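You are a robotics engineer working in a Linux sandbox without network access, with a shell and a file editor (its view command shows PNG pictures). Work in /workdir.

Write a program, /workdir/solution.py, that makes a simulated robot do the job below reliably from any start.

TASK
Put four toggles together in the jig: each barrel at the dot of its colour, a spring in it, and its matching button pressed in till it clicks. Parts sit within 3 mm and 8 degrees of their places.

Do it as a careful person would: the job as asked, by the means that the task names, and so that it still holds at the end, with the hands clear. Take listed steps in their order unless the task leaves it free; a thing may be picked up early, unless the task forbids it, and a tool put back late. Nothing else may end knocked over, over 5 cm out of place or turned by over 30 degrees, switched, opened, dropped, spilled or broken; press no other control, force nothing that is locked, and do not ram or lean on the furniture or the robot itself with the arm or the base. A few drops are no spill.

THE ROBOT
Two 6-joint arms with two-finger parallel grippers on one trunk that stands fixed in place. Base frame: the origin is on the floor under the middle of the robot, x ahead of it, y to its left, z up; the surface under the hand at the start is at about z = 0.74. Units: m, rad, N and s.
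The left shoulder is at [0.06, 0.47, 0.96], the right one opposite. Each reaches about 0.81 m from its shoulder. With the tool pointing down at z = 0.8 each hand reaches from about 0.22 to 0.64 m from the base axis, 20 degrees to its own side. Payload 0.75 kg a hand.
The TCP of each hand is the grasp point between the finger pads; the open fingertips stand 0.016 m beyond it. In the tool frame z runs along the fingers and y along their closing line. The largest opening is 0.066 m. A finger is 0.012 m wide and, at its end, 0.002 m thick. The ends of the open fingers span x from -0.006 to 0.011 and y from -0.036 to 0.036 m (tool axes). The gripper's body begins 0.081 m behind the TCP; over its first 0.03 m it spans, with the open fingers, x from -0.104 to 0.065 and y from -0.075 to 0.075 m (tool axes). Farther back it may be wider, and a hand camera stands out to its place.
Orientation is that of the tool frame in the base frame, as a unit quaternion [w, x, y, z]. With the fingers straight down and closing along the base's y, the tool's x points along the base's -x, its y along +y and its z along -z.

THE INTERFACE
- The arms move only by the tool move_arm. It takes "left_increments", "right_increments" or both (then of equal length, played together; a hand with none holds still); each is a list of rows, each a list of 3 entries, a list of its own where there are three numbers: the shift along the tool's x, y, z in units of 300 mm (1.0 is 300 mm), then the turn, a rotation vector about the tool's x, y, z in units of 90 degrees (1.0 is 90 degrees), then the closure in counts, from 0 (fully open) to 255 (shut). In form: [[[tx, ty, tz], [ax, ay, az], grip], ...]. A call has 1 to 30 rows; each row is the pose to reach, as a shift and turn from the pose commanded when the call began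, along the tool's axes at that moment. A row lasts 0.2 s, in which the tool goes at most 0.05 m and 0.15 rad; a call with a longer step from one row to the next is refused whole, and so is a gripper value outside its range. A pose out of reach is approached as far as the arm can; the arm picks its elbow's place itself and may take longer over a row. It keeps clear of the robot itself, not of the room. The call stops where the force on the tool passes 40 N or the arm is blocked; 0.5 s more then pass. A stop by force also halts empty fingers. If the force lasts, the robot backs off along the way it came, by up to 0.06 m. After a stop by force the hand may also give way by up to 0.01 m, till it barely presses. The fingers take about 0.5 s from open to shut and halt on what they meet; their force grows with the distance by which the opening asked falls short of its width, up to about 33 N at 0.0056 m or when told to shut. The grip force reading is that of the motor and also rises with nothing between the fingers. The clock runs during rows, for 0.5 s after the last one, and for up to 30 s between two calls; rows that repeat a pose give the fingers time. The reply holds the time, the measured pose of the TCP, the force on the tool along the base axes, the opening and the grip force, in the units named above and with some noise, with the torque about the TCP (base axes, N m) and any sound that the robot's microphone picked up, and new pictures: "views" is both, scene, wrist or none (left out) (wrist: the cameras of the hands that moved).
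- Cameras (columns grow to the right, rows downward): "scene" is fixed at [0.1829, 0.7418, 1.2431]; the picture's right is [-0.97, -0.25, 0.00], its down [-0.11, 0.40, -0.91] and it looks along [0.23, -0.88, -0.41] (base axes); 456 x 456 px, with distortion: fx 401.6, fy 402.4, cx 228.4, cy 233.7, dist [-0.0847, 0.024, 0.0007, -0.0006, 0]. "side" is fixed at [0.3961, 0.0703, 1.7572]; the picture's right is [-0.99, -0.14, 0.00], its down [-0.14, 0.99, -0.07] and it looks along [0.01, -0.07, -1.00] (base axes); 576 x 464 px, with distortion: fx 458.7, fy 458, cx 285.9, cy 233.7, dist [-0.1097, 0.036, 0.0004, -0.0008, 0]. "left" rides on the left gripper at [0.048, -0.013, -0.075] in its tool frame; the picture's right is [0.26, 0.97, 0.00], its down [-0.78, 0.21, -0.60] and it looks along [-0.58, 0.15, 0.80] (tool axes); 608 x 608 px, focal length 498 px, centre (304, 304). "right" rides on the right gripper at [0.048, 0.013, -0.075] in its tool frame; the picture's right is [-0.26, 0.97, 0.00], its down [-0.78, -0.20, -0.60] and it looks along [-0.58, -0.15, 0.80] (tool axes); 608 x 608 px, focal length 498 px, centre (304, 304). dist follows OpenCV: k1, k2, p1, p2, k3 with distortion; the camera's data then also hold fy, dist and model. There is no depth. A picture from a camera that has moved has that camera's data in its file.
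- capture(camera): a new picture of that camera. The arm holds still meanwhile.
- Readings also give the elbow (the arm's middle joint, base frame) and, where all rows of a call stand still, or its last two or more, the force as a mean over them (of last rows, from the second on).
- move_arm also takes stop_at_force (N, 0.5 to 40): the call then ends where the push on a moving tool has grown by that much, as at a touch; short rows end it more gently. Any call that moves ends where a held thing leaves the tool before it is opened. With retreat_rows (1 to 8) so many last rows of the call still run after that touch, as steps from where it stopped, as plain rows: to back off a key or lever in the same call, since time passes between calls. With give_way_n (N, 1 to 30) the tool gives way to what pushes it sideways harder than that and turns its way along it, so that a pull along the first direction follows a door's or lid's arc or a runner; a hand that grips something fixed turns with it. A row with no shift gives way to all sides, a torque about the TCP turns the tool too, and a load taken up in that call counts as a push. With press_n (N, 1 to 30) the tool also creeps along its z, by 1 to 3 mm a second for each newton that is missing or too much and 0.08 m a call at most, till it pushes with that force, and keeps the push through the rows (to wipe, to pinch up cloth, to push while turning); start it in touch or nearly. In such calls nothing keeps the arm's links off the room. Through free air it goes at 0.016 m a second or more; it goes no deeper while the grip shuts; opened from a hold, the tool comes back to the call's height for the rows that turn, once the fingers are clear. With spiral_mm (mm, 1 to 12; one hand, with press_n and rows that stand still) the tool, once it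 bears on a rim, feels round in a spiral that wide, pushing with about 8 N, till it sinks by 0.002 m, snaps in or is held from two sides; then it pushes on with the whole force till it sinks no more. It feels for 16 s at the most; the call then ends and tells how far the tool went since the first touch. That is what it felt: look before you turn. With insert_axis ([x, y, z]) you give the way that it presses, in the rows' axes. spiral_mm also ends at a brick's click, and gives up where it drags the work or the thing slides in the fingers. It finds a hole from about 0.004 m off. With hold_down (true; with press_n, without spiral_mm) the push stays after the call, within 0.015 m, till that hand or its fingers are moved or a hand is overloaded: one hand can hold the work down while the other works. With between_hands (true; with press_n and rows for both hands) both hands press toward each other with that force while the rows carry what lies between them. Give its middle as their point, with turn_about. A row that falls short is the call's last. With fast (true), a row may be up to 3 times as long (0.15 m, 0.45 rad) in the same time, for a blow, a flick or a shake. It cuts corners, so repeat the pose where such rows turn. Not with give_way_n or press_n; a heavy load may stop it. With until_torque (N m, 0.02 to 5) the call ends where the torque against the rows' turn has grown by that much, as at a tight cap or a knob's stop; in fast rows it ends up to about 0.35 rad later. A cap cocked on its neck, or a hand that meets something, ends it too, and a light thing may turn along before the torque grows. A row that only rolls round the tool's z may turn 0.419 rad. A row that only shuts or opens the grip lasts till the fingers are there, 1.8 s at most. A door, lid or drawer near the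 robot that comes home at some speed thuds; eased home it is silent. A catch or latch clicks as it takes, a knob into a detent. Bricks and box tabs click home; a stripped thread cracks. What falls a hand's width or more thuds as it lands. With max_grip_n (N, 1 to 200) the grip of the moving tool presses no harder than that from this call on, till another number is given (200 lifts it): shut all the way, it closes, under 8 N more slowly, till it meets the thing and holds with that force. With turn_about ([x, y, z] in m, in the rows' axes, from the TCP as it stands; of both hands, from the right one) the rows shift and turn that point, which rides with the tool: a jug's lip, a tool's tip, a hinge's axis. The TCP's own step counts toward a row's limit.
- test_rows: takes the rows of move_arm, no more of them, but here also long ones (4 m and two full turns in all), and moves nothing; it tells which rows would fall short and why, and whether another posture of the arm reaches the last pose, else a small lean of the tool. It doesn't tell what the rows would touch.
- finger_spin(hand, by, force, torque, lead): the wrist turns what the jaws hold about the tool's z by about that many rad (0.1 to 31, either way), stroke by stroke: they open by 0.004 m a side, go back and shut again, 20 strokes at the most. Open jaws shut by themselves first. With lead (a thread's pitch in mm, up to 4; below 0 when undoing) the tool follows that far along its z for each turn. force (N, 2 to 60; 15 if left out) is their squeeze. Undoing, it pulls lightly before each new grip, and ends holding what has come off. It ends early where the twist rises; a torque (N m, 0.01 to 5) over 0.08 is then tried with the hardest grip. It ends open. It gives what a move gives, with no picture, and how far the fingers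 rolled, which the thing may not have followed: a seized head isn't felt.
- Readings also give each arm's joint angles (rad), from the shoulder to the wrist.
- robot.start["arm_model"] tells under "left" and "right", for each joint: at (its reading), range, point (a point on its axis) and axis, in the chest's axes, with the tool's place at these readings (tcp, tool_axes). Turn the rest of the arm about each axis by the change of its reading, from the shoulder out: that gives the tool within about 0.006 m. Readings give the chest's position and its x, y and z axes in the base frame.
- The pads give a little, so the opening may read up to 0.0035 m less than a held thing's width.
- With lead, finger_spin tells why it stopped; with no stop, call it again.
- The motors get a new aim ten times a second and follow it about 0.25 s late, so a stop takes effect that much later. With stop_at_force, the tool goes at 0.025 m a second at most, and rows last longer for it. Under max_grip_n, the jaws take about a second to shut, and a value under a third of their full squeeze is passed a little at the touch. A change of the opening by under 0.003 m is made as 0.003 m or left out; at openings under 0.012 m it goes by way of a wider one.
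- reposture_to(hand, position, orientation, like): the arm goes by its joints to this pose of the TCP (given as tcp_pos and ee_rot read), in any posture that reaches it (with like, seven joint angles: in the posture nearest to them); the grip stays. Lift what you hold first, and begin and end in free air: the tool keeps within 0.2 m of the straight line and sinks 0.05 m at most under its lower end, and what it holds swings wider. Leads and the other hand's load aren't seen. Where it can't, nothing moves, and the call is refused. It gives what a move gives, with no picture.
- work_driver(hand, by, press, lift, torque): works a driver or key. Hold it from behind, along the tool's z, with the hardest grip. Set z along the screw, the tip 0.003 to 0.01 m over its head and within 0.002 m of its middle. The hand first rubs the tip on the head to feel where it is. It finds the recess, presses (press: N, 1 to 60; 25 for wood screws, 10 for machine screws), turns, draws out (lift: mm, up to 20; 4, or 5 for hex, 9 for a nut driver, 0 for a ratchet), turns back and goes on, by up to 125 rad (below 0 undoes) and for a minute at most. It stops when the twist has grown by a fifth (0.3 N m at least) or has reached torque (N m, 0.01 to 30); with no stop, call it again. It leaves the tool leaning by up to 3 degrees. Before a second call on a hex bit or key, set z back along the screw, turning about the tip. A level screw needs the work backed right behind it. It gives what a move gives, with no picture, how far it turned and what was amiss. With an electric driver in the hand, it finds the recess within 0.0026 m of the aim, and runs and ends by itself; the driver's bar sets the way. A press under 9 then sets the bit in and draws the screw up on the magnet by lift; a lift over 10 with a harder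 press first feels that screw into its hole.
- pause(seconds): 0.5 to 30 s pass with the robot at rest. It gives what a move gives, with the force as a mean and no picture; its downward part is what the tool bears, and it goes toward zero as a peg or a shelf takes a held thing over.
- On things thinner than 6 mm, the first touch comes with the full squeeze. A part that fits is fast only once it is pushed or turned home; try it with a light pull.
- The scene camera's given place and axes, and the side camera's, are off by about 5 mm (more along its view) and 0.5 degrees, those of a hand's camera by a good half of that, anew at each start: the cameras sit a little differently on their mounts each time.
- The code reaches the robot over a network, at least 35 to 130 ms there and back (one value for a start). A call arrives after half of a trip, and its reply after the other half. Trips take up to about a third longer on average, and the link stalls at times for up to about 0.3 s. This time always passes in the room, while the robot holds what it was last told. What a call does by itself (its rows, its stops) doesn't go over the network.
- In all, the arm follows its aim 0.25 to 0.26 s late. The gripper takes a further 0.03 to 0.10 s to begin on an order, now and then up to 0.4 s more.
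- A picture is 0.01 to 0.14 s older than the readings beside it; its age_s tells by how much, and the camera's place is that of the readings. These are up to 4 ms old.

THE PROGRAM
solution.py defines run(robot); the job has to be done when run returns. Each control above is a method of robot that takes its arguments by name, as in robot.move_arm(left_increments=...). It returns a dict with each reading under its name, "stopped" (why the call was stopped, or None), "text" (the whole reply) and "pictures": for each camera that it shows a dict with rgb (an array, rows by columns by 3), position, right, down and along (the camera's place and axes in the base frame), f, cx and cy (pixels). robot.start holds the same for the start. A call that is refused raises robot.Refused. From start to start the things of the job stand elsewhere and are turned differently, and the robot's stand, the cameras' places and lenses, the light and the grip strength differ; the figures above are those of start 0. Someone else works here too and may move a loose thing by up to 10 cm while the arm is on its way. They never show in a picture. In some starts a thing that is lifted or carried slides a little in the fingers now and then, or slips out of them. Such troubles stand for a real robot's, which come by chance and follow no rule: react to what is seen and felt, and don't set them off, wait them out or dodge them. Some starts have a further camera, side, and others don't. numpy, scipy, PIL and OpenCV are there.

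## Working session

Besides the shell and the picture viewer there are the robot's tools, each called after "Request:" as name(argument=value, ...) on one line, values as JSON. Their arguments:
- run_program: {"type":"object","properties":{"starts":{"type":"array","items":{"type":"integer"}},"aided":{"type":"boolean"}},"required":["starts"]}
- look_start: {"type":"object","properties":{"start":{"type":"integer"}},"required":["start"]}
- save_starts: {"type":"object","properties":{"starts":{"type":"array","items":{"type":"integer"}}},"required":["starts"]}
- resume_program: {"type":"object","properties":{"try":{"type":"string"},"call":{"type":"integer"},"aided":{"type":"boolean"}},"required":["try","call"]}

Start 0 reads:
time: 0.0
left_tcp_pos: [0.3328, 0.1171, 0.9867]
left_ee_rot: [-0.005, 0.002, 1.0, 0.006]
left_ft_force: [-0.6, 0.8, -0.2]
left_moment: [0.0, 0.01, 0.01]
left_gripper_width: 0.066
left_gripper_force: 0.0
left_joint angles: [0.913, 0.323, 0.0, 1.379, 0.0, 1.457, 0.908]
left_elbow: [0.1531, 0.35, 1.2259]
right_tcp_pos: [0.3723, -0.1879, 1.0192]
right_ee_rot: [-0.005, -0.002, 1.0, -0.005]
right_ft_force: [-0.5, 0.1, 0.3]
right_moment: [-0.01, 0.03, 0.03]
right_gripper_width: 0.066
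right_gripper_force: 0.0
right_joint angles: [0.735, 0.225, 0.0, 1.414, 0.0, 1.52, 0.73]
right_elbow: [0.153, -0.386, 1.2391]
chest position: [0.0, -0.0, 0.9599]
chest axes: [[1.0, -0.0002, 0.0], [0.0002, 1.0, 0.0], [0.0, 0.0, 1.0]]
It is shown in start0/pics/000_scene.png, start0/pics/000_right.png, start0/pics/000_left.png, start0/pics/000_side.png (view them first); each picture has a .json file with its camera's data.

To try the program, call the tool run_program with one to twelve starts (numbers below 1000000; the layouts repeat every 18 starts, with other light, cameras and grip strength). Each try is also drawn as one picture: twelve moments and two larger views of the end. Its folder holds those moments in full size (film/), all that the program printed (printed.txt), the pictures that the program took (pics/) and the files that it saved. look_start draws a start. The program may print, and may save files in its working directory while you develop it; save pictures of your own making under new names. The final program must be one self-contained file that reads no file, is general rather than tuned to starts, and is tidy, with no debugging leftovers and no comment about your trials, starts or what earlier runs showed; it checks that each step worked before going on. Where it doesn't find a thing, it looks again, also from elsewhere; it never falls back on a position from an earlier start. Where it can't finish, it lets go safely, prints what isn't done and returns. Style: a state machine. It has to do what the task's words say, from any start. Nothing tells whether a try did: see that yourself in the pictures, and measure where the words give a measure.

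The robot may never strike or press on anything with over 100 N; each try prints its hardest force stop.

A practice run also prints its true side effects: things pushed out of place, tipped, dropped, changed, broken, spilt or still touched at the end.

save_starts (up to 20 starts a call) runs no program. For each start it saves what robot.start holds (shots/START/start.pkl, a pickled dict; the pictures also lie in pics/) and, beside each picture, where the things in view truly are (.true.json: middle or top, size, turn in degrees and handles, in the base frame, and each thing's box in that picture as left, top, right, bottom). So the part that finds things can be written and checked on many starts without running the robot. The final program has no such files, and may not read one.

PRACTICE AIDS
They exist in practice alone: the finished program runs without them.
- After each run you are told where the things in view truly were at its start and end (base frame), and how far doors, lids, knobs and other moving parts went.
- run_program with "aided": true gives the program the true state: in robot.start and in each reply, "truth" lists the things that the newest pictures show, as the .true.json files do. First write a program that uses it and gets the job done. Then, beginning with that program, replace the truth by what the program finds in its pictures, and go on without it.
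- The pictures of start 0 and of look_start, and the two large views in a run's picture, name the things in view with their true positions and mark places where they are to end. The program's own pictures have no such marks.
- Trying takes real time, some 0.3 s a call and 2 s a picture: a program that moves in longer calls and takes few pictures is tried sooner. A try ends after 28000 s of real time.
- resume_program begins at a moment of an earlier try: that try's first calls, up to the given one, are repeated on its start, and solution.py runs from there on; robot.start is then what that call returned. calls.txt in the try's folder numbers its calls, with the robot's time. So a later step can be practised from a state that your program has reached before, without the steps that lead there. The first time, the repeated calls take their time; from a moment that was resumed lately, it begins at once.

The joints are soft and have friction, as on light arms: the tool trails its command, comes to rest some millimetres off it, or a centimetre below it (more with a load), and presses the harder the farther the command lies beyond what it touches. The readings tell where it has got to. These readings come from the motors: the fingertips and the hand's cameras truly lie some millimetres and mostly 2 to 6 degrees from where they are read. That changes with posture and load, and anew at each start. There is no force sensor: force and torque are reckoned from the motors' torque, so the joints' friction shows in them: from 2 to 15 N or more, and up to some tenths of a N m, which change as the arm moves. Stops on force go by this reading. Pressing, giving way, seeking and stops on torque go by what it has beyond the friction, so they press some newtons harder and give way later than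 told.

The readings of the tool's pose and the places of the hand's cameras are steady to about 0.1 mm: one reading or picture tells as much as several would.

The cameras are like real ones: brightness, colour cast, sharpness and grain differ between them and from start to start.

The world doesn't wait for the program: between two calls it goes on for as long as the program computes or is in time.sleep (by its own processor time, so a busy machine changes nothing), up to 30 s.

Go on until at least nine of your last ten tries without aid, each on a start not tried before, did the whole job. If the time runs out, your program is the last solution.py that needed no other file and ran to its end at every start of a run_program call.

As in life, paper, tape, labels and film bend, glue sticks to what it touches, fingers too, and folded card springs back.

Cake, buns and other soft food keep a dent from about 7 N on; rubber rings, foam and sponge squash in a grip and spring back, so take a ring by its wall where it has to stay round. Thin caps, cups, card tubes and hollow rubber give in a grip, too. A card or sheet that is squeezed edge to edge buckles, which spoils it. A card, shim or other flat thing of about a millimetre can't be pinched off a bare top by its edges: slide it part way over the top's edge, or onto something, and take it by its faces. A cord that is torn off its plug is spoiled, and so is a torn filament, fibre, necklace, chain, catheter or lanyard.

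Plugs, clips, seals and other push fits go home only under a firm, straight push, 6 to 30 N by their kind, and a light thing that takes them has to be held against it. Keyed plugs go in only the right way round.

```bash
cd /workdir; ls -laR . | head -60; for f in start0/pics/*.json; do echo $f; cat $f; echo; done; nproc; free -g; python3 -V
```

```text
.:
total 16
drwxr-xr-x  4 agent agent 4096 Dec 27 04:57 .
drwxr-xr-x 22 root  root  4096 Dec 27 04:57 ..
drwxr-xr-x  2 agent agent 4096 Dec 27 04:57 pics
drwxr-xr-x  3 agent agent 4096 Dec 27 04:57 start0

./pics:
total 8
drwxr-xr-x 2 agent agent 4096 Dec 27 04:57 .
drwxr-xr-x 4 agent agent 4096 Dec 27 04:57 ..

./start0:
total 12
drwxr-xr-x 3 agent agent 4096 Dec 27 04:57 .
drwxr-xr-x 4 agent agent 4096 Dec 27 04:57 ..
drwxr-xr-x 2 agent agent 4096 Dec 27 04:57 pics

./start0/pics:
total 1596
drwxr-xr-x 2 agent agent   4096 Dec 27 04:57 .
drwxr-xr-x 3 agent agent   4096 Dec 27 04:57 ..
-rw-r--r-- 1 agent agent    197 Jan  1  1970 000_left.json
-rw-r--r-- 1 agent agent 508556 Jan  1  1970 000_left.png
-rw-r--r-- 1 agent agent    200 Jan  1  1970 000_right.json
-rw-r--r-- 1 agent agent 461022 Jan  1  1970 000_right.png
-rw-r--r-- 1 agent agent    277 Jan  1  1970 000_scene.json
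-rw-r--r-- 1 agent agent 291780 Jan  1  1970 000_scene.png
-rw-r--r-- 1 agent agent    276 Jan  1  1970 000_side.json
-rw-r--r-- 1 agent agent 336666 Jan  1  1970 000_side.png
start0/pics/000_left.json
{"position": [0.2849, 0.1033, 1.0615], "right": [-0.2532, 0.9673, 0.0144], "down": [0.7821, 0.1959, 0.5916], "along": [0.5694, 0.161, -0.8061], "f": 498.0, "cx": 304.0, "cy": 304.0, "age_s": 0.018}
start0/pics/000_right.json
{"position": [0.3253, -0.175, 1.0944], "right": [0.2517, 0.9677, -0.0139], "down": [0.7828, -0.1952, 0.5909], "along": [0.5691, -0.1596, -0.8067], "f": 498.0, "cx": 304.0, "cy": 304.0, "age_s": 0.024}
start0/pics/000_scene.json
{"position": [0.1829, 0.7418, 1.2431], "right": [-0.9673, -0.2536, 0.0], "down": [-0.1051, 0.4009, -0.9101], "along": [0.2308, -0.8803, -0.4144], "f": 401.6, "cx": 228.4, "cy": 233.7, "fy": 402.4, "dist": [-0.0847, 0.024, 0.0007, -0.0006, 0], "model": "radial", "age_s": 0.078}
start0/pics/000_side.json
{"position": [0.3961, 0.0703, 1.7572], "right": [-0.9903, -0.1391, 0.0], "down": [-0.1387, 0.9876, -0.074], "along": [0.0103, -0.0732, -0.9973], "f": 458.7, "cx": 285.9, "cy": 233.7, "fy": 458.0, "dist": [-0.1097, 0.036, 0.0004, -0.0008, 0], "model": "radial", "age_s": 0.058}
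2
               total        used        free      shared  buff/cache   available
Mem:               3           0           3           0           0           3
Swap:              0           0           0
Python 3.13.15
```

View /workdir/start0/pics/000_scene.png

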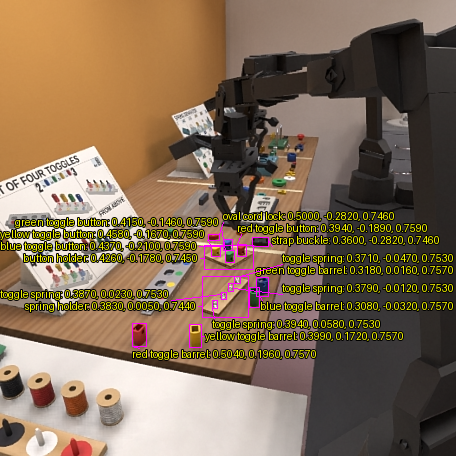

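View /workdir/start0/pics/000_right.png

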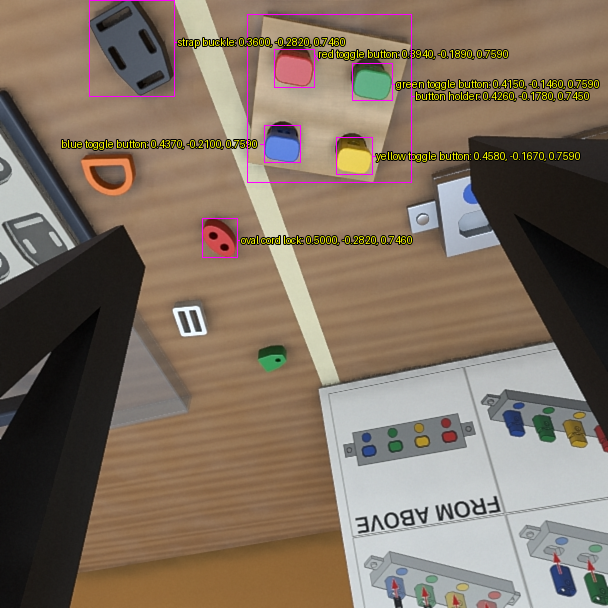

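View /workdir/start0/pics/000_left.png

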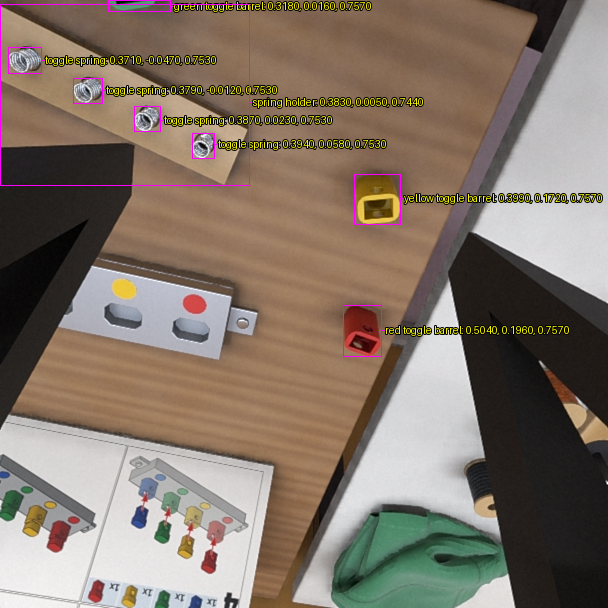

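View /workdir/start0/pics/000_side.png

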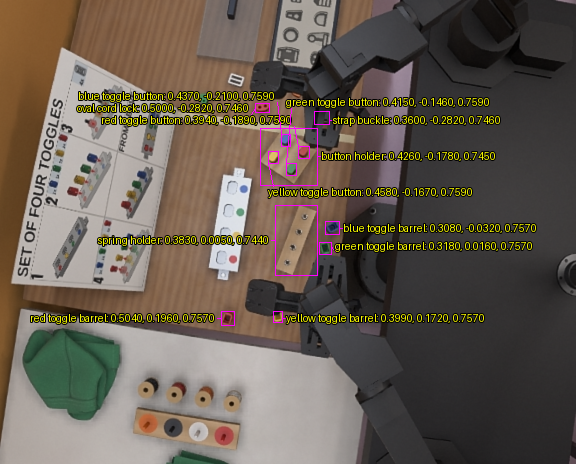

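Request:
save_starts(starts=[0,1,2,3,4,5,6,7,8,9,10,11,12,13,14,15,16,17])

```text
shots/0: start.pkl, pics/000_scene.true.json, pics/000_right.true.json, pics/000_left.true.json, pics/000_side.true.json
shots/1: start.pkl, pics/000_scene.true.json, pics/000_right.true.json, pics/000_left.true.json, pics/000_side.true.json
shots/2: start.pkl, pics/000_scene.true.json, pics/000_right.true.json, pics/000_left.true.json, pics/000_side.true.json
shots/3: start.pkl, pics/000_scene.true.json, pics/000_right.true.json, pics/000_left.true.json, pics/000_side.true.json
shots/4: start.pkl, pics/000_scene.true.json, pics/000_right.true.json, pics/000_left.true.json, pics/000_side.true.json
shots/5: start.pkl, pics/000_scene.true.json, pics/000_right.true.json, pics/000_left.true.json, pics/000_side.true.json
shots/6: start.pkl, pics/000_scene.true.json, pics/000_right.true.json, pics/000_left.true.json, pics/000_side.true.json
shots/7: start.pkl, pics/000_scene.true.json, pics/000_right.true.json, pics/000_left.true.json, pics/000_side.true.json
shots/8: start.pkl, pics/000_scene.true.json, pics/000_right.true.json, pics/000_left.true.json, pics/000_side.true.json
shots/9: start.pkl, pics/000_scene.true.json, pics/000_right.true.json, pics/000_left.true.json, pics/000_side.true.json
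shots/10: start.pkl, pics/000_scene.true.json, pics/000_right.true.json, pics/000_left.true.json, pics/000_side.true.json
shots/11: start.pkl, pics/000_scene.true.json, pics/000_right.true.json, pics/000_left.true.json, pics/000_side.true.json
shots/12: start.pkl, pics/000_scene.true.json, pics/000_right.true.json, pics/000_left.true.json, pics/000_side.true.json
shots/13: start.pkl, pics/000_scene.true.json, pics/000_right.true.json, pics/000_left.true.json, pics/000_side.true.json
shots/14: start.pkl, pics/000_scene.true.json, pics/000_right.true.json, pics/000_left.true.json, pics/000_side.true.json
shots/15: start.pkl, pics/000_scene.true.json, pics/000_right.true.json, pics/000_left.true.json, pics/000_side.true.json
shots/16: start.pkl, pics/000_scene.true.json, pics/000_right.true.json, pics/000_left.true.json, pics/000_side.true.json
shots/17: start.pkl, pics/000_scene.true.json, pics/000_right.true.json, pics/000_left.true.json, pics/000_side.true.json
```

```bash
cd /workdir; ls shots/0 shots/0/pics; cat shots/0/pics/000_side.true.json; echo; python3 -c "
import pickle
s=pickle.load(open('shots/0/start.pkl','rb'))
for k,v in s.items():
    if k=='pictures':
        for c,p in v.items(): print(c,{a:(b if a!='rgb' else b.shape) for a,b in p.items()})
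    else: print(k,repr(v))
"; pip list 2>/dev/null
```

```text
shots/0:
pics
start.pkl

shots/0/pics:
000_left.json
000_left.png
000_left.true.json
000_right.json
000_right.png
000_right.true.json
000_scene.json
000_scene.png
000_scene.true.json
000_side.json
000_side.png
000_side.true.json
{"time_s": 0.0, "things": [{"name": "red toggle barrel", "centre": [0.504, 0.196, 0.757], "size": [0.026, 0.019, 0.034], "yaw": -98.0, "tilt": 0, "foot_top_z": [0.74, 0.774], "box": [221, 311, 234, 325]}, {"name": "toggle spring", "centre": [0.394, 0.058, 0.753], "size": [0.011, 0.011, 0.017], "yaw": -102.0, "tilt": 0, "foot_top_z": [0.745, 0.762]}, {"name": "yellow toggle barrel", "centre": [0.399, 0.172, 0.757], "size": [0.026, 0.019, 0.034], "yaw": -70.0, "tilt": 0, "foot_top_z": [0.74, 0.774], "box": [273, 311, 282, 322]}, {"name": "toggle spring", "centre": [0.387, 0.023, 0.753], "size": [0.011, 0.011, 0.017], "yaw": -102.0, "tilt": 0, "foot_top_z": [0.745, 0.762]}, {"name": "green toggle barrel", "centre": [0.318, 0.016, 0.757], "size": [0.026, 0.019, 0.034], "yaw": -69.0, "tilt": 0, "foot_top_z": [0.74, 0.774], "box": [319, 242, 331, 254]}, {"name": "toggle spring", "centre": [0.379, -0.012, 0.753], "size": [0.011, 0.011, 0.017], "yaw": -102.0, "tilt": 0, "foot_top_z": [0.745, 0.762]}, {"name": "blue toggle barrel", "centre": [0.308, -0.032, 0.757], "size": [0.026, 0.019, 0.034], "yaw": 36.0, "tilt": 0, "foot_top_z": [0.74, 0.774], "box": [325, 221, 339, 234]}, {"name": "toggle spring", "centre": [0.371, -0.047, 0.753], "size": [0.011, 0.011, 0.017], "yaw": -102.0, "tilt": 0, "foot_top_z": [0.745, 0.762]}, {"name": "red toggle button", "centre": [0.394, -0.189, 0.759], "size": [0.023, 0.016, 0.028], "yaw": -116.0, "tilt": 0, "foot_top_z": [0.745, 0.773], "box": [298, 146, 309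, 158]}, {"name": "yellow toggle button", "centre": [0.458, -0.167, 0.759], "size": [0.023, 0.016, 0.028], "yaw": -116.0, "tilt": 0, "foot_top_z": [0.745, 0.773], "box": [268, 151, 278, 163]}, {"name": "green toggle button", "centre": [0.415, -0.146, 0.759], "size": [0.023, 0.016, 0.028], "yaw": -116.0, "tilt": 0, "foot_top_z": [0.745, 0.773], "box": [286, 163, 296, 175]}, {"name": "blue toggle button", "centre": [0.437, -0.21, 0.759], "size": [0.023, 0.016, 0.028], "yaw": -116.0, "tilt": 0, "foot_top_z": [0.745, 0.773], "box": [281, 134, 290, 146]}, {"name": "spring holder", "centre": [0.383, 0.005, 0.744], "size": [0.15, 0.04, 0.009], "yaw": -102.0, "tilt": 0, "foot_top_z": [0.74, 0.749], "box": [275, 205, 317, 275]}, {"name": "button holder", "centre": [0.426, -0.178, 0.745], "size": [0.092, 0.092, 0.01], "yaw": -116.0, "tilt": 0, "foot_top_z": [0.74, 0.75], "box": [260, 128, 317, 185]}, {"name": "strap buckle", "centre": [0.36, -0.282, 0.746], "size": [0.034, 0.048, 0.012], "yaw": -82.0, "tilt": 0, "foot_top_z": [0.74, 0.752], "box": [314, 111, 329, 124]}, {"name": "oval cord lock", "centre": [0.5, -0.282, 0.746], "size": [0.032, 0.019, 0.013], "yaw": -160.0, "tilt": 0, "foot_top_z": [0.74, 0.753], "box": [255, 103, 269, 112]}]}
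stopped None
text 'time: 0.0\nleft_tcp_pos: [0.3328, 0.1171, 0.9867]\nleft_ee_rot: [-0.005, 0.002, 1.0, 0.006]\nleft_ft_force: [-0.6, 0.8, -0.2]\nleft_moment: [0.0, 0.01, 0.01]\nleft_gripper_width: 0.066\nleft_gripper_force: 0.0\nleft_joint angles: [0.913, 0.323, 0.0, 1.379, 0.0, 1.457, 0.908]\nleft_elbow: [0.1531, 0.35, 1.2259]\nright_tcp_pos: [0.3723, -0.1879, 1.0192]\nright_ee_rot: [-0.005, -0.002, 1.0, -0.005]\nright_ft_force: [-0.5, 0.1, 0.3]\nright_moment: [-0.01, 0.03, 0.03]\nright_gripper_width: 0.066\nright_gripper_force: 0.0\nright_joint angles: [0.735, 0.225, 0.0, 1.414, 0.0, 1.52, 0.73]\nright_elbow: [0.153, -0.386, 1.2391]\nchest position: [0.0, -0.0, 0.9599]\nchest axes: [[1.0, -0.0002, 0.0], [0.0002, 1.0, 0.0], [0.0, 0.0, 1.0]]'
time 0.0
left_tcp_pos [0.3328, 0.1171, 0.9867]
left_ee_rot [-0.005, 0.002, 1.0, 0.006]
left_ft_force [-0.6, 0.8, -0.2]
left_moment [0.0, 0.01, 0.01]
left_gripper_width 0.066
left_gripper_force 0.0
left_joint angles [0.913, 0.323, 0.0, 1.379, 0.0, 1.457, 0.908]
left_elbow [0.1531, 0.35, 1.2259]
right_tcp_pos [0.3723, -0.1879, 1.0192]
right_ee_rot [-0.005, -0.002, 1.0, -0.005]
right_ft_force [-0.5, 0.1, 0.3]
right_moment [-0.01, 0.03, 0.03]
right_gripper_width 0.066
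right_gripper_force 0.0
right_joint angles [0.735, 0.225, 0.0, 1.414, 0.0, 1.52, 0.73]
right_elbow [0.153, -0.386, 1.2391]
chest position [0.0, -0.0, 0.9599]
chest axes [[1.0, -0.0002, 0.0], [0.0002, 1.0, 0.0], [0.0, 0.0, 1.0]]
scene {'position': array([0.1829, 0.7418, 1.2431]), 'right': array([-0.9673, -0.2536,  0.    ]), 'down': array([-0.1051,  0.4009, -0.9101]), 'along': array([ 0.2308, -0.8803, -0.4144]), 'f': 401.6, 'cx': 228.4, 'cy': 233.7, 'fy': 402.4, 'dist': array([-0.0847,  0.024 ,  0.0007, -0.0006,  0.    ]), 'model': 'radial', 'age_s': 0.078, 'rgb': (456, 456, 3)}
right {'position': array([ 0.3253, -0.175 ,  1.0944]), 'right': array([ 0.2517,  0.9677, -0.0139]), 'down': array([ 0.7828, -0.1952,  0.5909]), 'along': array([ 0.5691, -0.1596, -0.8067]), 'f': 498.0, 'cx': 304.0, 'cy': 304.0, 'age_s': 0.024, 'rgb': (608, 608, 3)}
left {'position': array([0.2849, 0.1033, 1.0615]), 'right': array([-0.2532,  0.9673,  0.0144]), 'down': array([0.7821, 0.1959, 0.5916]), 'along': array([ 0.5694,  0.161 , -0.8061]), 'f': 498.0, 'cx': 304.0, 'cy': 304.0, 'age_s': 0.018, 'rgb': (608, 608, 3)}
side {'position': array([0.3961, 0.0703, 1.7572]), 'right': array([-0.9903, -0.1391,  0.    ]), 'down': array([-0.1387,  0.9876, -0.074 ]), 'along': array([ 0.0103, -0.0732, -0.9973]), 'f': 458.7, 'cx': 285.9, 'cy': 233.7, 'fy': 458.0, 'dist': array([-0.1097,  0.036 ,  0.0004, -0.0008,  0.    ]), 'model': 'radial', 'age_s': 0.058, 'rgb': (464, 576, 3)}
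arm_model {'left': {'at': [0.91228, 0.32323, 0.0, 1.37811, 0.0007, 1.45718, 0.90827], 'range': [[-3.05433, 3.05433], [-1.81514, 1.22173], [0.0, 0.0], [0.03491, 3.10669], [-3.05433, 3.05433], [-1.8326, 2.19911], [-3.05433, 3.05433]], 'point': [[0.06, 0.47, -0.048], [0.06, 0.47, 0.0], [0.06, 0.47, 0.0], [0.1529, 0.35, 0.2656], [0.2742, 0.1932, 0.2395], [0.3349, 0.1147, 0.2265], [0.3338, 0.1161, 0.1217]], 'axis': [[0.0, 0.0, -1.0], [0.7909, 0.612, 0.0], [0.0, 0.0, 0.0], [0.7909, 0.612, 0.0], [-0.6068, 0.7841, 0.1303], [0.7908, 0.6121, -0.0007], [0.0109, -0.013, 0.9999]], 'slides': [False, False, False, False, False, False, False], 'tcp': [0.3328, 0.1173, 0.0268], 'tool_axes': [[-0.9999, 0.003, 0.0101], [0.0031, 0.9999, 0.013], [-0.0101, 0.013, -0.9999]]}, 'right': {'at': [0.73478, 0.22445, 0.0, 1.41389, -0.00035, 1.51966, 0.7299], 'range': [[-3.05433, 3.05433], [-1.81514, 1.22173], [0.0, 0.0], [0.03491, 3.10669], [-3.05433, 3.05433], [-1.8326, 2.19911], [-3.05433, 3.05433]], 'point': [[0.06, -0.47, -0.0481], [0.06, -0.47, 0.0], [0.06, -0.47, 0.0], [0.1526, -0.3863, 0.2792], [0.3007, -0.2526, 0.2657], [0.3747, -0.1857, 0.259], [0.3735, -0.1868, 0.1543]], 'axis': [[0.0, 0.0, 1.0], [-0.6704, 0.742, 0.0], [0.0, 0.0, 0.0], [-0.6704, 0.742, 0.0], [0.7403, 0.6689, -0.0674], [-0.6704, 0.742, -0.0004], [-0.0119, -0.0112, -0.9999]], 'slides': [False, False, False, False, False, False, False], 'tcp': [0.3724, -0.1879, 0.0593], 'tool_axes': [[-0.9999, -0.004, 0.0111], [-0.0041, 0.9999, -0.0112], [-0.0111, -0.0112, -0.9999]]}}
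```

```bash
cd /workdir; cat > sheet.py <<'E'
import pickle,sys,numpy as np,cv2,json
def S(i): return pickle.load(open(f'shots/{i}/start.pkl','rb'))
if __name__=='__main__':
  for g in range(3):
    rows=[]
    for i in range(g*6,g*6+6):
        s=S(i); P=s['pictures']
        print(i,list(P),s['left_tcp_pos'],s['right_tcp_pos'],s['chest position'])
        im=np.hstack([cv2.resize(P[c]['rgb'],(456,456),interpolation=cv2.INTER_AREA) for c in ['right','left']])
        cv2.putText(im,str(i),(5,25),0,1,(255,0,255),2)
        rows.append(im)
    im=np.vstack([np.hstack(rows[k:k+2]) for k in (0,2,4)])
    cv2.imwrite(f'pics/sheet{g}.png',im[...,::-1])
E
python3 sheet.py; python3 -c "import scipy,cv2,numpy,PIL;print(scipy.__version__,cv2.__version__,numpy.__version__)"; python3 -c "import torch"; python3 -c "import sklearn"; python3 -c "import matplotlib"; which gcc g++ cc
```

```text
0 ['scene', 'right', 'left', 'side'] [0.3328, 0.1171, 0.9867] [0.3723, -0.1879, 1.0192] [0.0, -0.0, 0.9599]
1 ['scene', 'right', 'left', 'side'] [0.3798, 0.1713, 0.9801] [0.3376, -0.1001, 1.0009] [0.0002, 0.0001, 0.96]
2 ['scene', 'right', 'left', 'side'] [0.3909, 0.144, 0.9736] [0.3802, -0.1706, 0.9786] [-0.0, -0.0001, 0.96]
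3 ['scene', 'right', 'left', 'side'] [0.4477, 0.3284, 1.0223] [0.3931, -0.1372, 0.9729] [0.0001, -0.0001, 0.96]
4 ['scene', 'right', 'left', 'side'] [0.3652, 0.2016, 0.9969] [0.3298, -0.1247, 1.0142] [-0.0, 0.0001, 0.9602]
5 ['scene', 'right', 'left', 'side'] [0.3351, 0.1113, 1.0451] [0.3271, -0.1322, 0.9908] [0.0, 0.0001, 0.9601]
6 ['scene', 'right', 'left', 'side'] [0.3253, 0.1376, 1.0291] [0.3261, -0.1336, 0.9866] [0.0, -0.0, 0.96]
7 ['scene', 'right', 'left', 'side'] [0.349, 0.0456, 1.0309] [0.3866, -0.3553, 1.0011] [0.0, 0.0001, 0.9598]
8 ['scene', 'right', 'left', 'side'] [0.2749, 0.0902, 1.0751] [0.3653, -0.2019, 1.0237] [0.0, -0.0001, 0.9599]
9 ['scene', 'right', 'left', 'side'] [0.3428, 0.0795, 1.0287] [0.4028, -0.3566, 1.005] [-0.0001, -0.0001, 0.96]
10 ['scene', 'right', 'left', 'side'] [0.316, 0.159, 1.0619] [0.3722, -0.1875, 1.0016] [-0.0001, -0.0001, 0.96]
11 ['scene', 'right', 'left', 'side'] [0.3905, 0.1452, 0.9735] [0.3134, -0.1629, 1.0806] [-0.0, -0.0002, 0.9599]
12 ['scene', 'right', 'left', 'side'] [0.3336, 0.1154, 1.0357] [0.3181, -0.1533, 1.0247] [-0.0001, 0.0, 0.96]
13 ['scene', 'right', 'left', 'side'] [0.3521, -0.0051, 0.9719] [0.3407, -0.3571, 1.0798] [-0.0, -0.0001, 0.9603]
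14 ['scene', 'right', 'left', 'side'] [0.4055, 0.2671, 1.036] [0.3388, -0.0956, 0.9935] [0.0001, -0.0001, 0.96]
15 ['scene', 'right', 'left', 'side'] [0.4685, 0.3244, 0.9831] [0.3439, -0.0734, 1.0055] [0.0001, 0.0001, 0.9599]
16 ['scene', 'right', 'left', 'side'] [0.3161, 0.1574, 1.0234] [0.2805, -0.0697, 1.0742] [0.0, -0.0001, 0.9599]
17 ['scene', 'right', 'left', 'side'] [0.3483, 0.0536, 1.0362] [0.3646, -0.2693, 1.0213] [-0.0001, -0.0001, 0.9598]
1.16.1 4.12.0 2.3.5Traceback (most recent call last):
  File "<string>", line 1, in <module>
    import torch
ModuleNotFoundError: No module named 'torch'
Traceback (most recent call last):
  File "<string>", line 1, in <module>
    import sklearn
ModuleNotFoundError: No module named 'sklearn'
Traceback (most recent call last):
  File "<string>", line 1, in <module>
    import matplotlib
ModuleNotFoundError: No module named 'matplotlib'
which: no gcc in (/usr/local/sbin:/usr/local/bin:/usr/sbin:/usr/bin:/sbin:/bin)
which: no g++ in (/usr/local/sbin:/usr/local/bin:/usr/sbin:/usr/bin:/sbin:/bin)
which: no cc in (/usr/local/sbin:/usr/local/bin:/usr/sbin:/usr/bin:/sbin:/bin)
```

View /workdir/pics/sheet0.png

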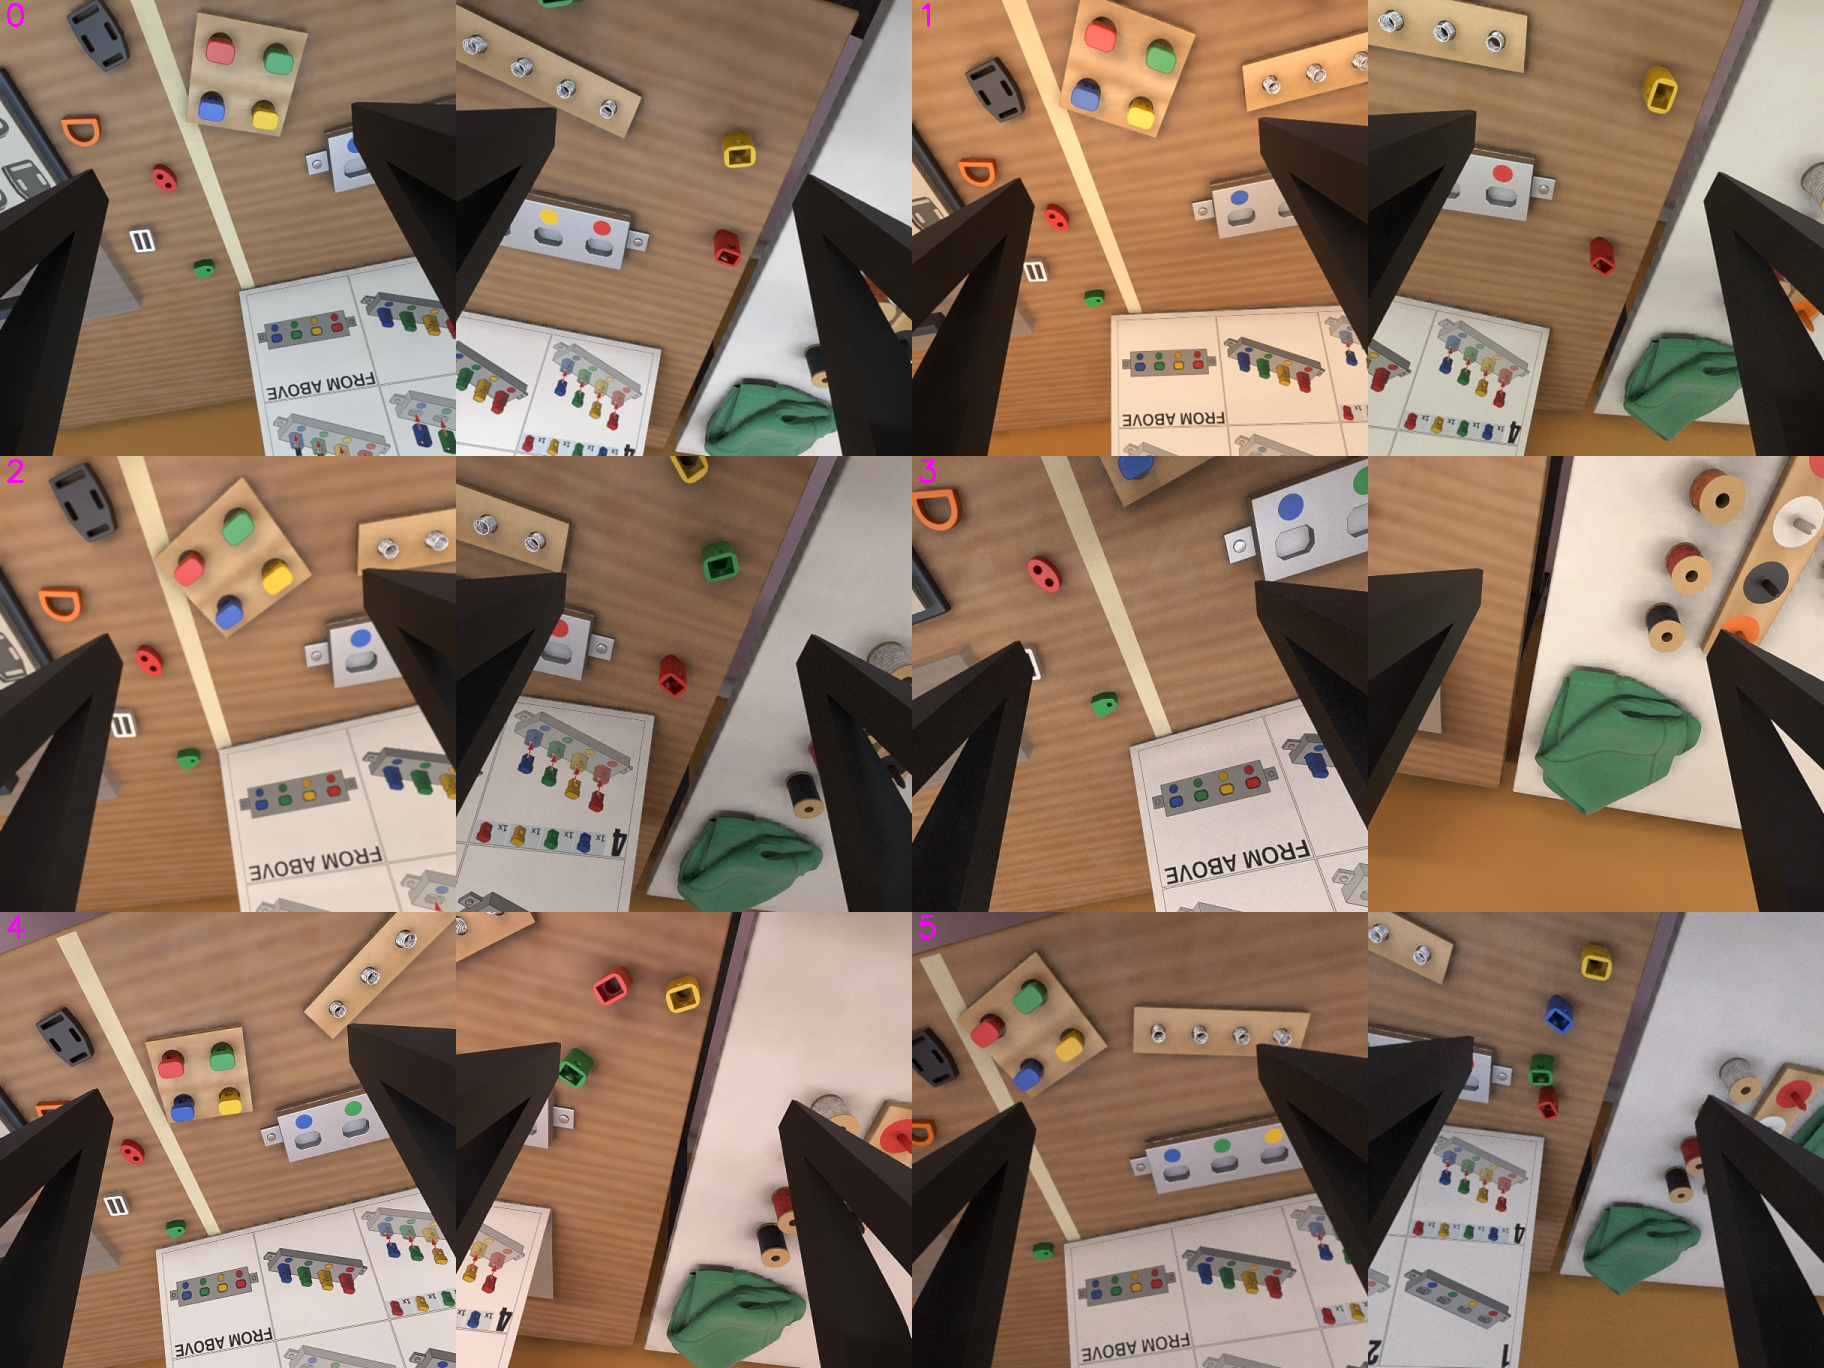

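```bash
cd /workdir; cat > t1.py <<'E'
from sheet import *
ims=[]
for i in range(18):
    s=S(i); p=s['pictures']['side']
    # top-down rectified at z=0.75
    xs=np.arange(0.70,0.15,-0.00125); ys=np.arange(0.40,-0.40,-0.00125)
    X,Y=np.meshgrid(xs,ys,indexing='ij')
    P=np.stack([X,Y,np.full_like(X,0.75)],-1)-p['position']
    x=P@p['right']/(P@p['along']); y=P@p['down']/(P@p['along']); r2=x*x+y*y; d=p['dist']
    k=1+d[0]*r2+d[1]*r2*r2
    im=cv2.remap(p['rgb'],(x*k*p['f']+p['cx']).astype('f4'),(y*k*p['fy']+p['cy']).astype('f4'),cv2.INTER_CUBIC)
    cv2.putText(im,str(i),(5,25),0,1,(255,0,255),2)
    ims.append(im)
    T={}
    for c in s['pictures']:
        for t in json.load(open(f'shots/{i}/pics/000_{c}.true.json'))['things']:
            T[(t['name'],tuple(t['centre']))]=t
    print(i,' | '.join(f"{t['name'].replace('toggle ','')} {t['centre'][0]:.3f},{t['centre'][1]:.3f},{t['yaw']:.0f}"+(f" tilt{t['tilt']}" if t['tilt'] else '') for k,t in sorted(T.items()) if 'barrel' in k[0] or 'holder' in k[0] or 'jig' in k[0]), set(k[0] for k in T if 'toggle' not in k[0] and 'holder' not in k[0]), s['pictures']['side']['position'], s['pictures']['scene']['position'])
for g in range(2):
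    cv2.imwrite(f'pics/top{g}.png',np.vstack([np.hstack(ims[g*9+k:g*9+k+3]) for k in (0,3,6)])[...,::-1])
E
python3 t1.py
```

```text
0 blue barrel 0.308,-0.032,36 | button holder 0.426,-0.178,-116 | green barrel 0.318,0.016,-69 | red barrel 0.504,0.196,-98 | spring holder 0.383,0.005,-102 | yellow barrel 0.399,0.172,-70 {'oval cord lock', 'strap buckle'} [0.3961 0.0703 1.7572] [0.1829 0.7418 1.2431]
1 blue barrel 0.333,0.034,96 | button holder 0.370,-0.121,-122 | green barrel 0.315,0.090,-86 | red barrel 0.594,0.228,60 | spring holder 0.406,0.052,-89 | yellow barrel 0.413,0.233,178 {'oval cord lock', 'strap buckle'} [0.5746 0.0974 1.7273] [0.1071 0.7565 1.215 ]
2 blue barrel 0.326,0.054,133 | button holder 0.429,-0.184,-63 | green barrel 0.420,0.182,-58 | red barrel 0.533,0.176,60 | spring holder 0.443,-0.010,-94 | yellow barrel 0.361,0.139,48 {'oval cord lock', 'strap buckle'} [ 0.0554 -0.0847  2.0316] [-0.1602  0.5081  1.2424]
3 blue barrel 0.254,0.183,-179 | button holder 0.322,-0.114,-82 | green barrel 0.376,0.217,-100 | red barrel 0.515,0.113,89 | yellow barrel 0.319,0.242,79 {'orange cord reel', 'oval cord lock', 'half-round ring'} [0.0908 0.1249 1.7589] [0.0171 0.8183 1.2686]
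4 blue barrel 0.302,0.173,-114 | button holder 0.436,-0.175,-99 | green barrel 0.465,0.119,-119 | red barrel 0.387,0.146,-52 | spring holder 0.378,0.008,-57 | yellow barrel 0.382,0.203,-62 {'strap buckle', 'white cord reel'} [ 0.0311 -0.1082  1.7186] [-0.1133  0.449   1.4718]
5 blue barrel 0.437,0.106,63 | button holder 0.359,-0.231,-69 | green barrel 0.504,0.098,-80 | red barrel 0.547,0.113,-146 | spring holder 0.398,-0.074,-106 | yellow barrel 0.382,0.130,-88 {'oval cord lock', 'strap buckle'} [-0.0587 -0.2121  1.963 ] [0.1825 0.6713 1.1122]
6 blue barrel 0.381,0.048,-44 | button holder 0.424,-0.230,-114 | green barrel 0.451,0.082,-89 | red barrel 0.452,0.139,115 | spring holder 0.324,-0.061,-91 | yellow barrel 0.288,0.114,8 {'oval cord lock', 'strap buckle'} [ 0.1291 -0.2502  1.6533] [-0.2202  0.3936  1.2406]
7 blue barrel 0.319,-0.093,58 | button holder 0.392,-0.313,-89 | green barrel 0.462,0.010,-100 | red barrel 0.384,-0.049,94 | yellow barrel 0.416,0.031,-56 {'half-round ring', 'oval cord lock', 'strap buckle'} [ 0.1027 -0.2916  2.0945] [-0.0782  0.5261  1.1052]
8 blue barrel 0.332,0.038,-63 | button holder 0.434,-0.277,-118 | green barrel 0.369,-0.076,-117 | red barrel 0.482,0.031,3 | spring holder 0.441,-0.080,-80 | yellow barrel 0.426,0.067,-7 {'oval cord lock', 'strap buckle'} [-0.0721 -0.1812  1.9861] [ 0.24   -0.8912  1.0784]
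9 blue barrel 0.401,-0.014,139 | button holder 0.399,-0.327,-108 | green barrel 0.467,-0.082,-80 | red barrel 0.472,0.015,-126 | yellow barrel 0.358,0.049,44 {'half-round ring', 'oval cord lock', 'strap buckle'} [ 0.166  -0.1761  1.6883] [0.219  0.5221 1.3288]
10 blue barrel 0.351,0.113,-131 | button holder 0.396,-0.216,-80 | green barrel 0.363,0.046,-112 | red barrel 0.528,0.116,-17 | spring holder 0.430,-0.039,-80 | yellow barrel 0.436,0.124,132 {'oval cord lock', 'strap buckle'} [ 0.4934 -0.0165  1.7808] [ 0.3979 -0.8513  1.2354]
11 blue barrel 0.299,0.076,-83 | button holder 0.362,-0.211,-94 | green barrel 0.474,0.125,-48 | red barrel 0.388,0.123,-175 | spring holder 0.341,-0.055,-72 | yellow barrel 0.265,0.141,109 {'orange cord reel', 'white cord reel'} [ 0.3632 -0.1912  1.704 ] [-0.1891  0.5107  1.1647]
12 blue barrel 0.260,0.086,48 | button holder 0.365,-0.260,-82 | green barrel 0.402,-0.002,-98 | red barrel 0.415,0.071,75 | spring holder 0.294,-0.089,-85 | yellow barrel 0.314,0.048,-84 {'orange cord reel', 'white cord reel'} [ 0.044  -0.2127  1.6735] [-0.205   0.4593  1.2326]
13 blue barrel 0.318,-0.119,140 | button holder 0.368,-0.323,-77 | green barrel 0.543,0.007,-71 | red barrel 0.481,0.008,-113 | spring holder 0.401,-0.153,-93 | yellow barrel 0.360,-0.022,172 {'strap buckle', 'white cord reel'} [ 0.2348 -0.1491  1.727 ] [ 0.0485 -0.8825  1.1259]
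14 blue barrel 0.275,0.215,8 | button holder 0.321,-0.111,-113 | green barrel 0.316,0.175,-82 | red barrel 0.477,0.202,-103 | spring holder 0.268,0.044,-102 | yellow barrel 0.220,0.209,90 {'orange cord reel', 'half-round ring', 'oval cord lock', 'strap buckle'} [0.0814 0.1266 1.7339] [-0.2708  0.5599  1.2418]
15 blue barrel 0.343,0.169,-152 | green barrel 0.263,0.103,-70 | red barrel 0.496,0.190,166 | reel holder 0.460,0.450,0 | yellow barrel 0.256,0.161,-28 {'black cord reel', 'orange cord reel', 'red cord reel'} [0.4299 0.258  1.7681] [-0.3061  0.5544  1.1521]
16 blue barrel 0.337,0.124,-71 | button holder 0.256,-0.171,-76 | green barrel 0.332,0.171,-69 | red barrel 0.283,0.127,9 | spring holder 0.317,0.013,-96 | yellow barrel 0.227,0.161,-27 {'orange cord reel', 'white cord reel'} [0.0665 0.0954 1.6753] [0.1118 0.7331 1.1235]
17 blue barrel 0.339,0.015,-129 | button holder 0.425,-0.285,-109 | green barrel 0.384,-0.007,-111 | red barrel 0.518,0.089,-2 | spring holder 0.304,-0.144,-102 | yellow barrel 0.308,0.079,-81 {'oval cord lock', 'strap buckle'} [0.1898 0.0381 1.6994] [-0.2327  0.4147  1.1001]
```

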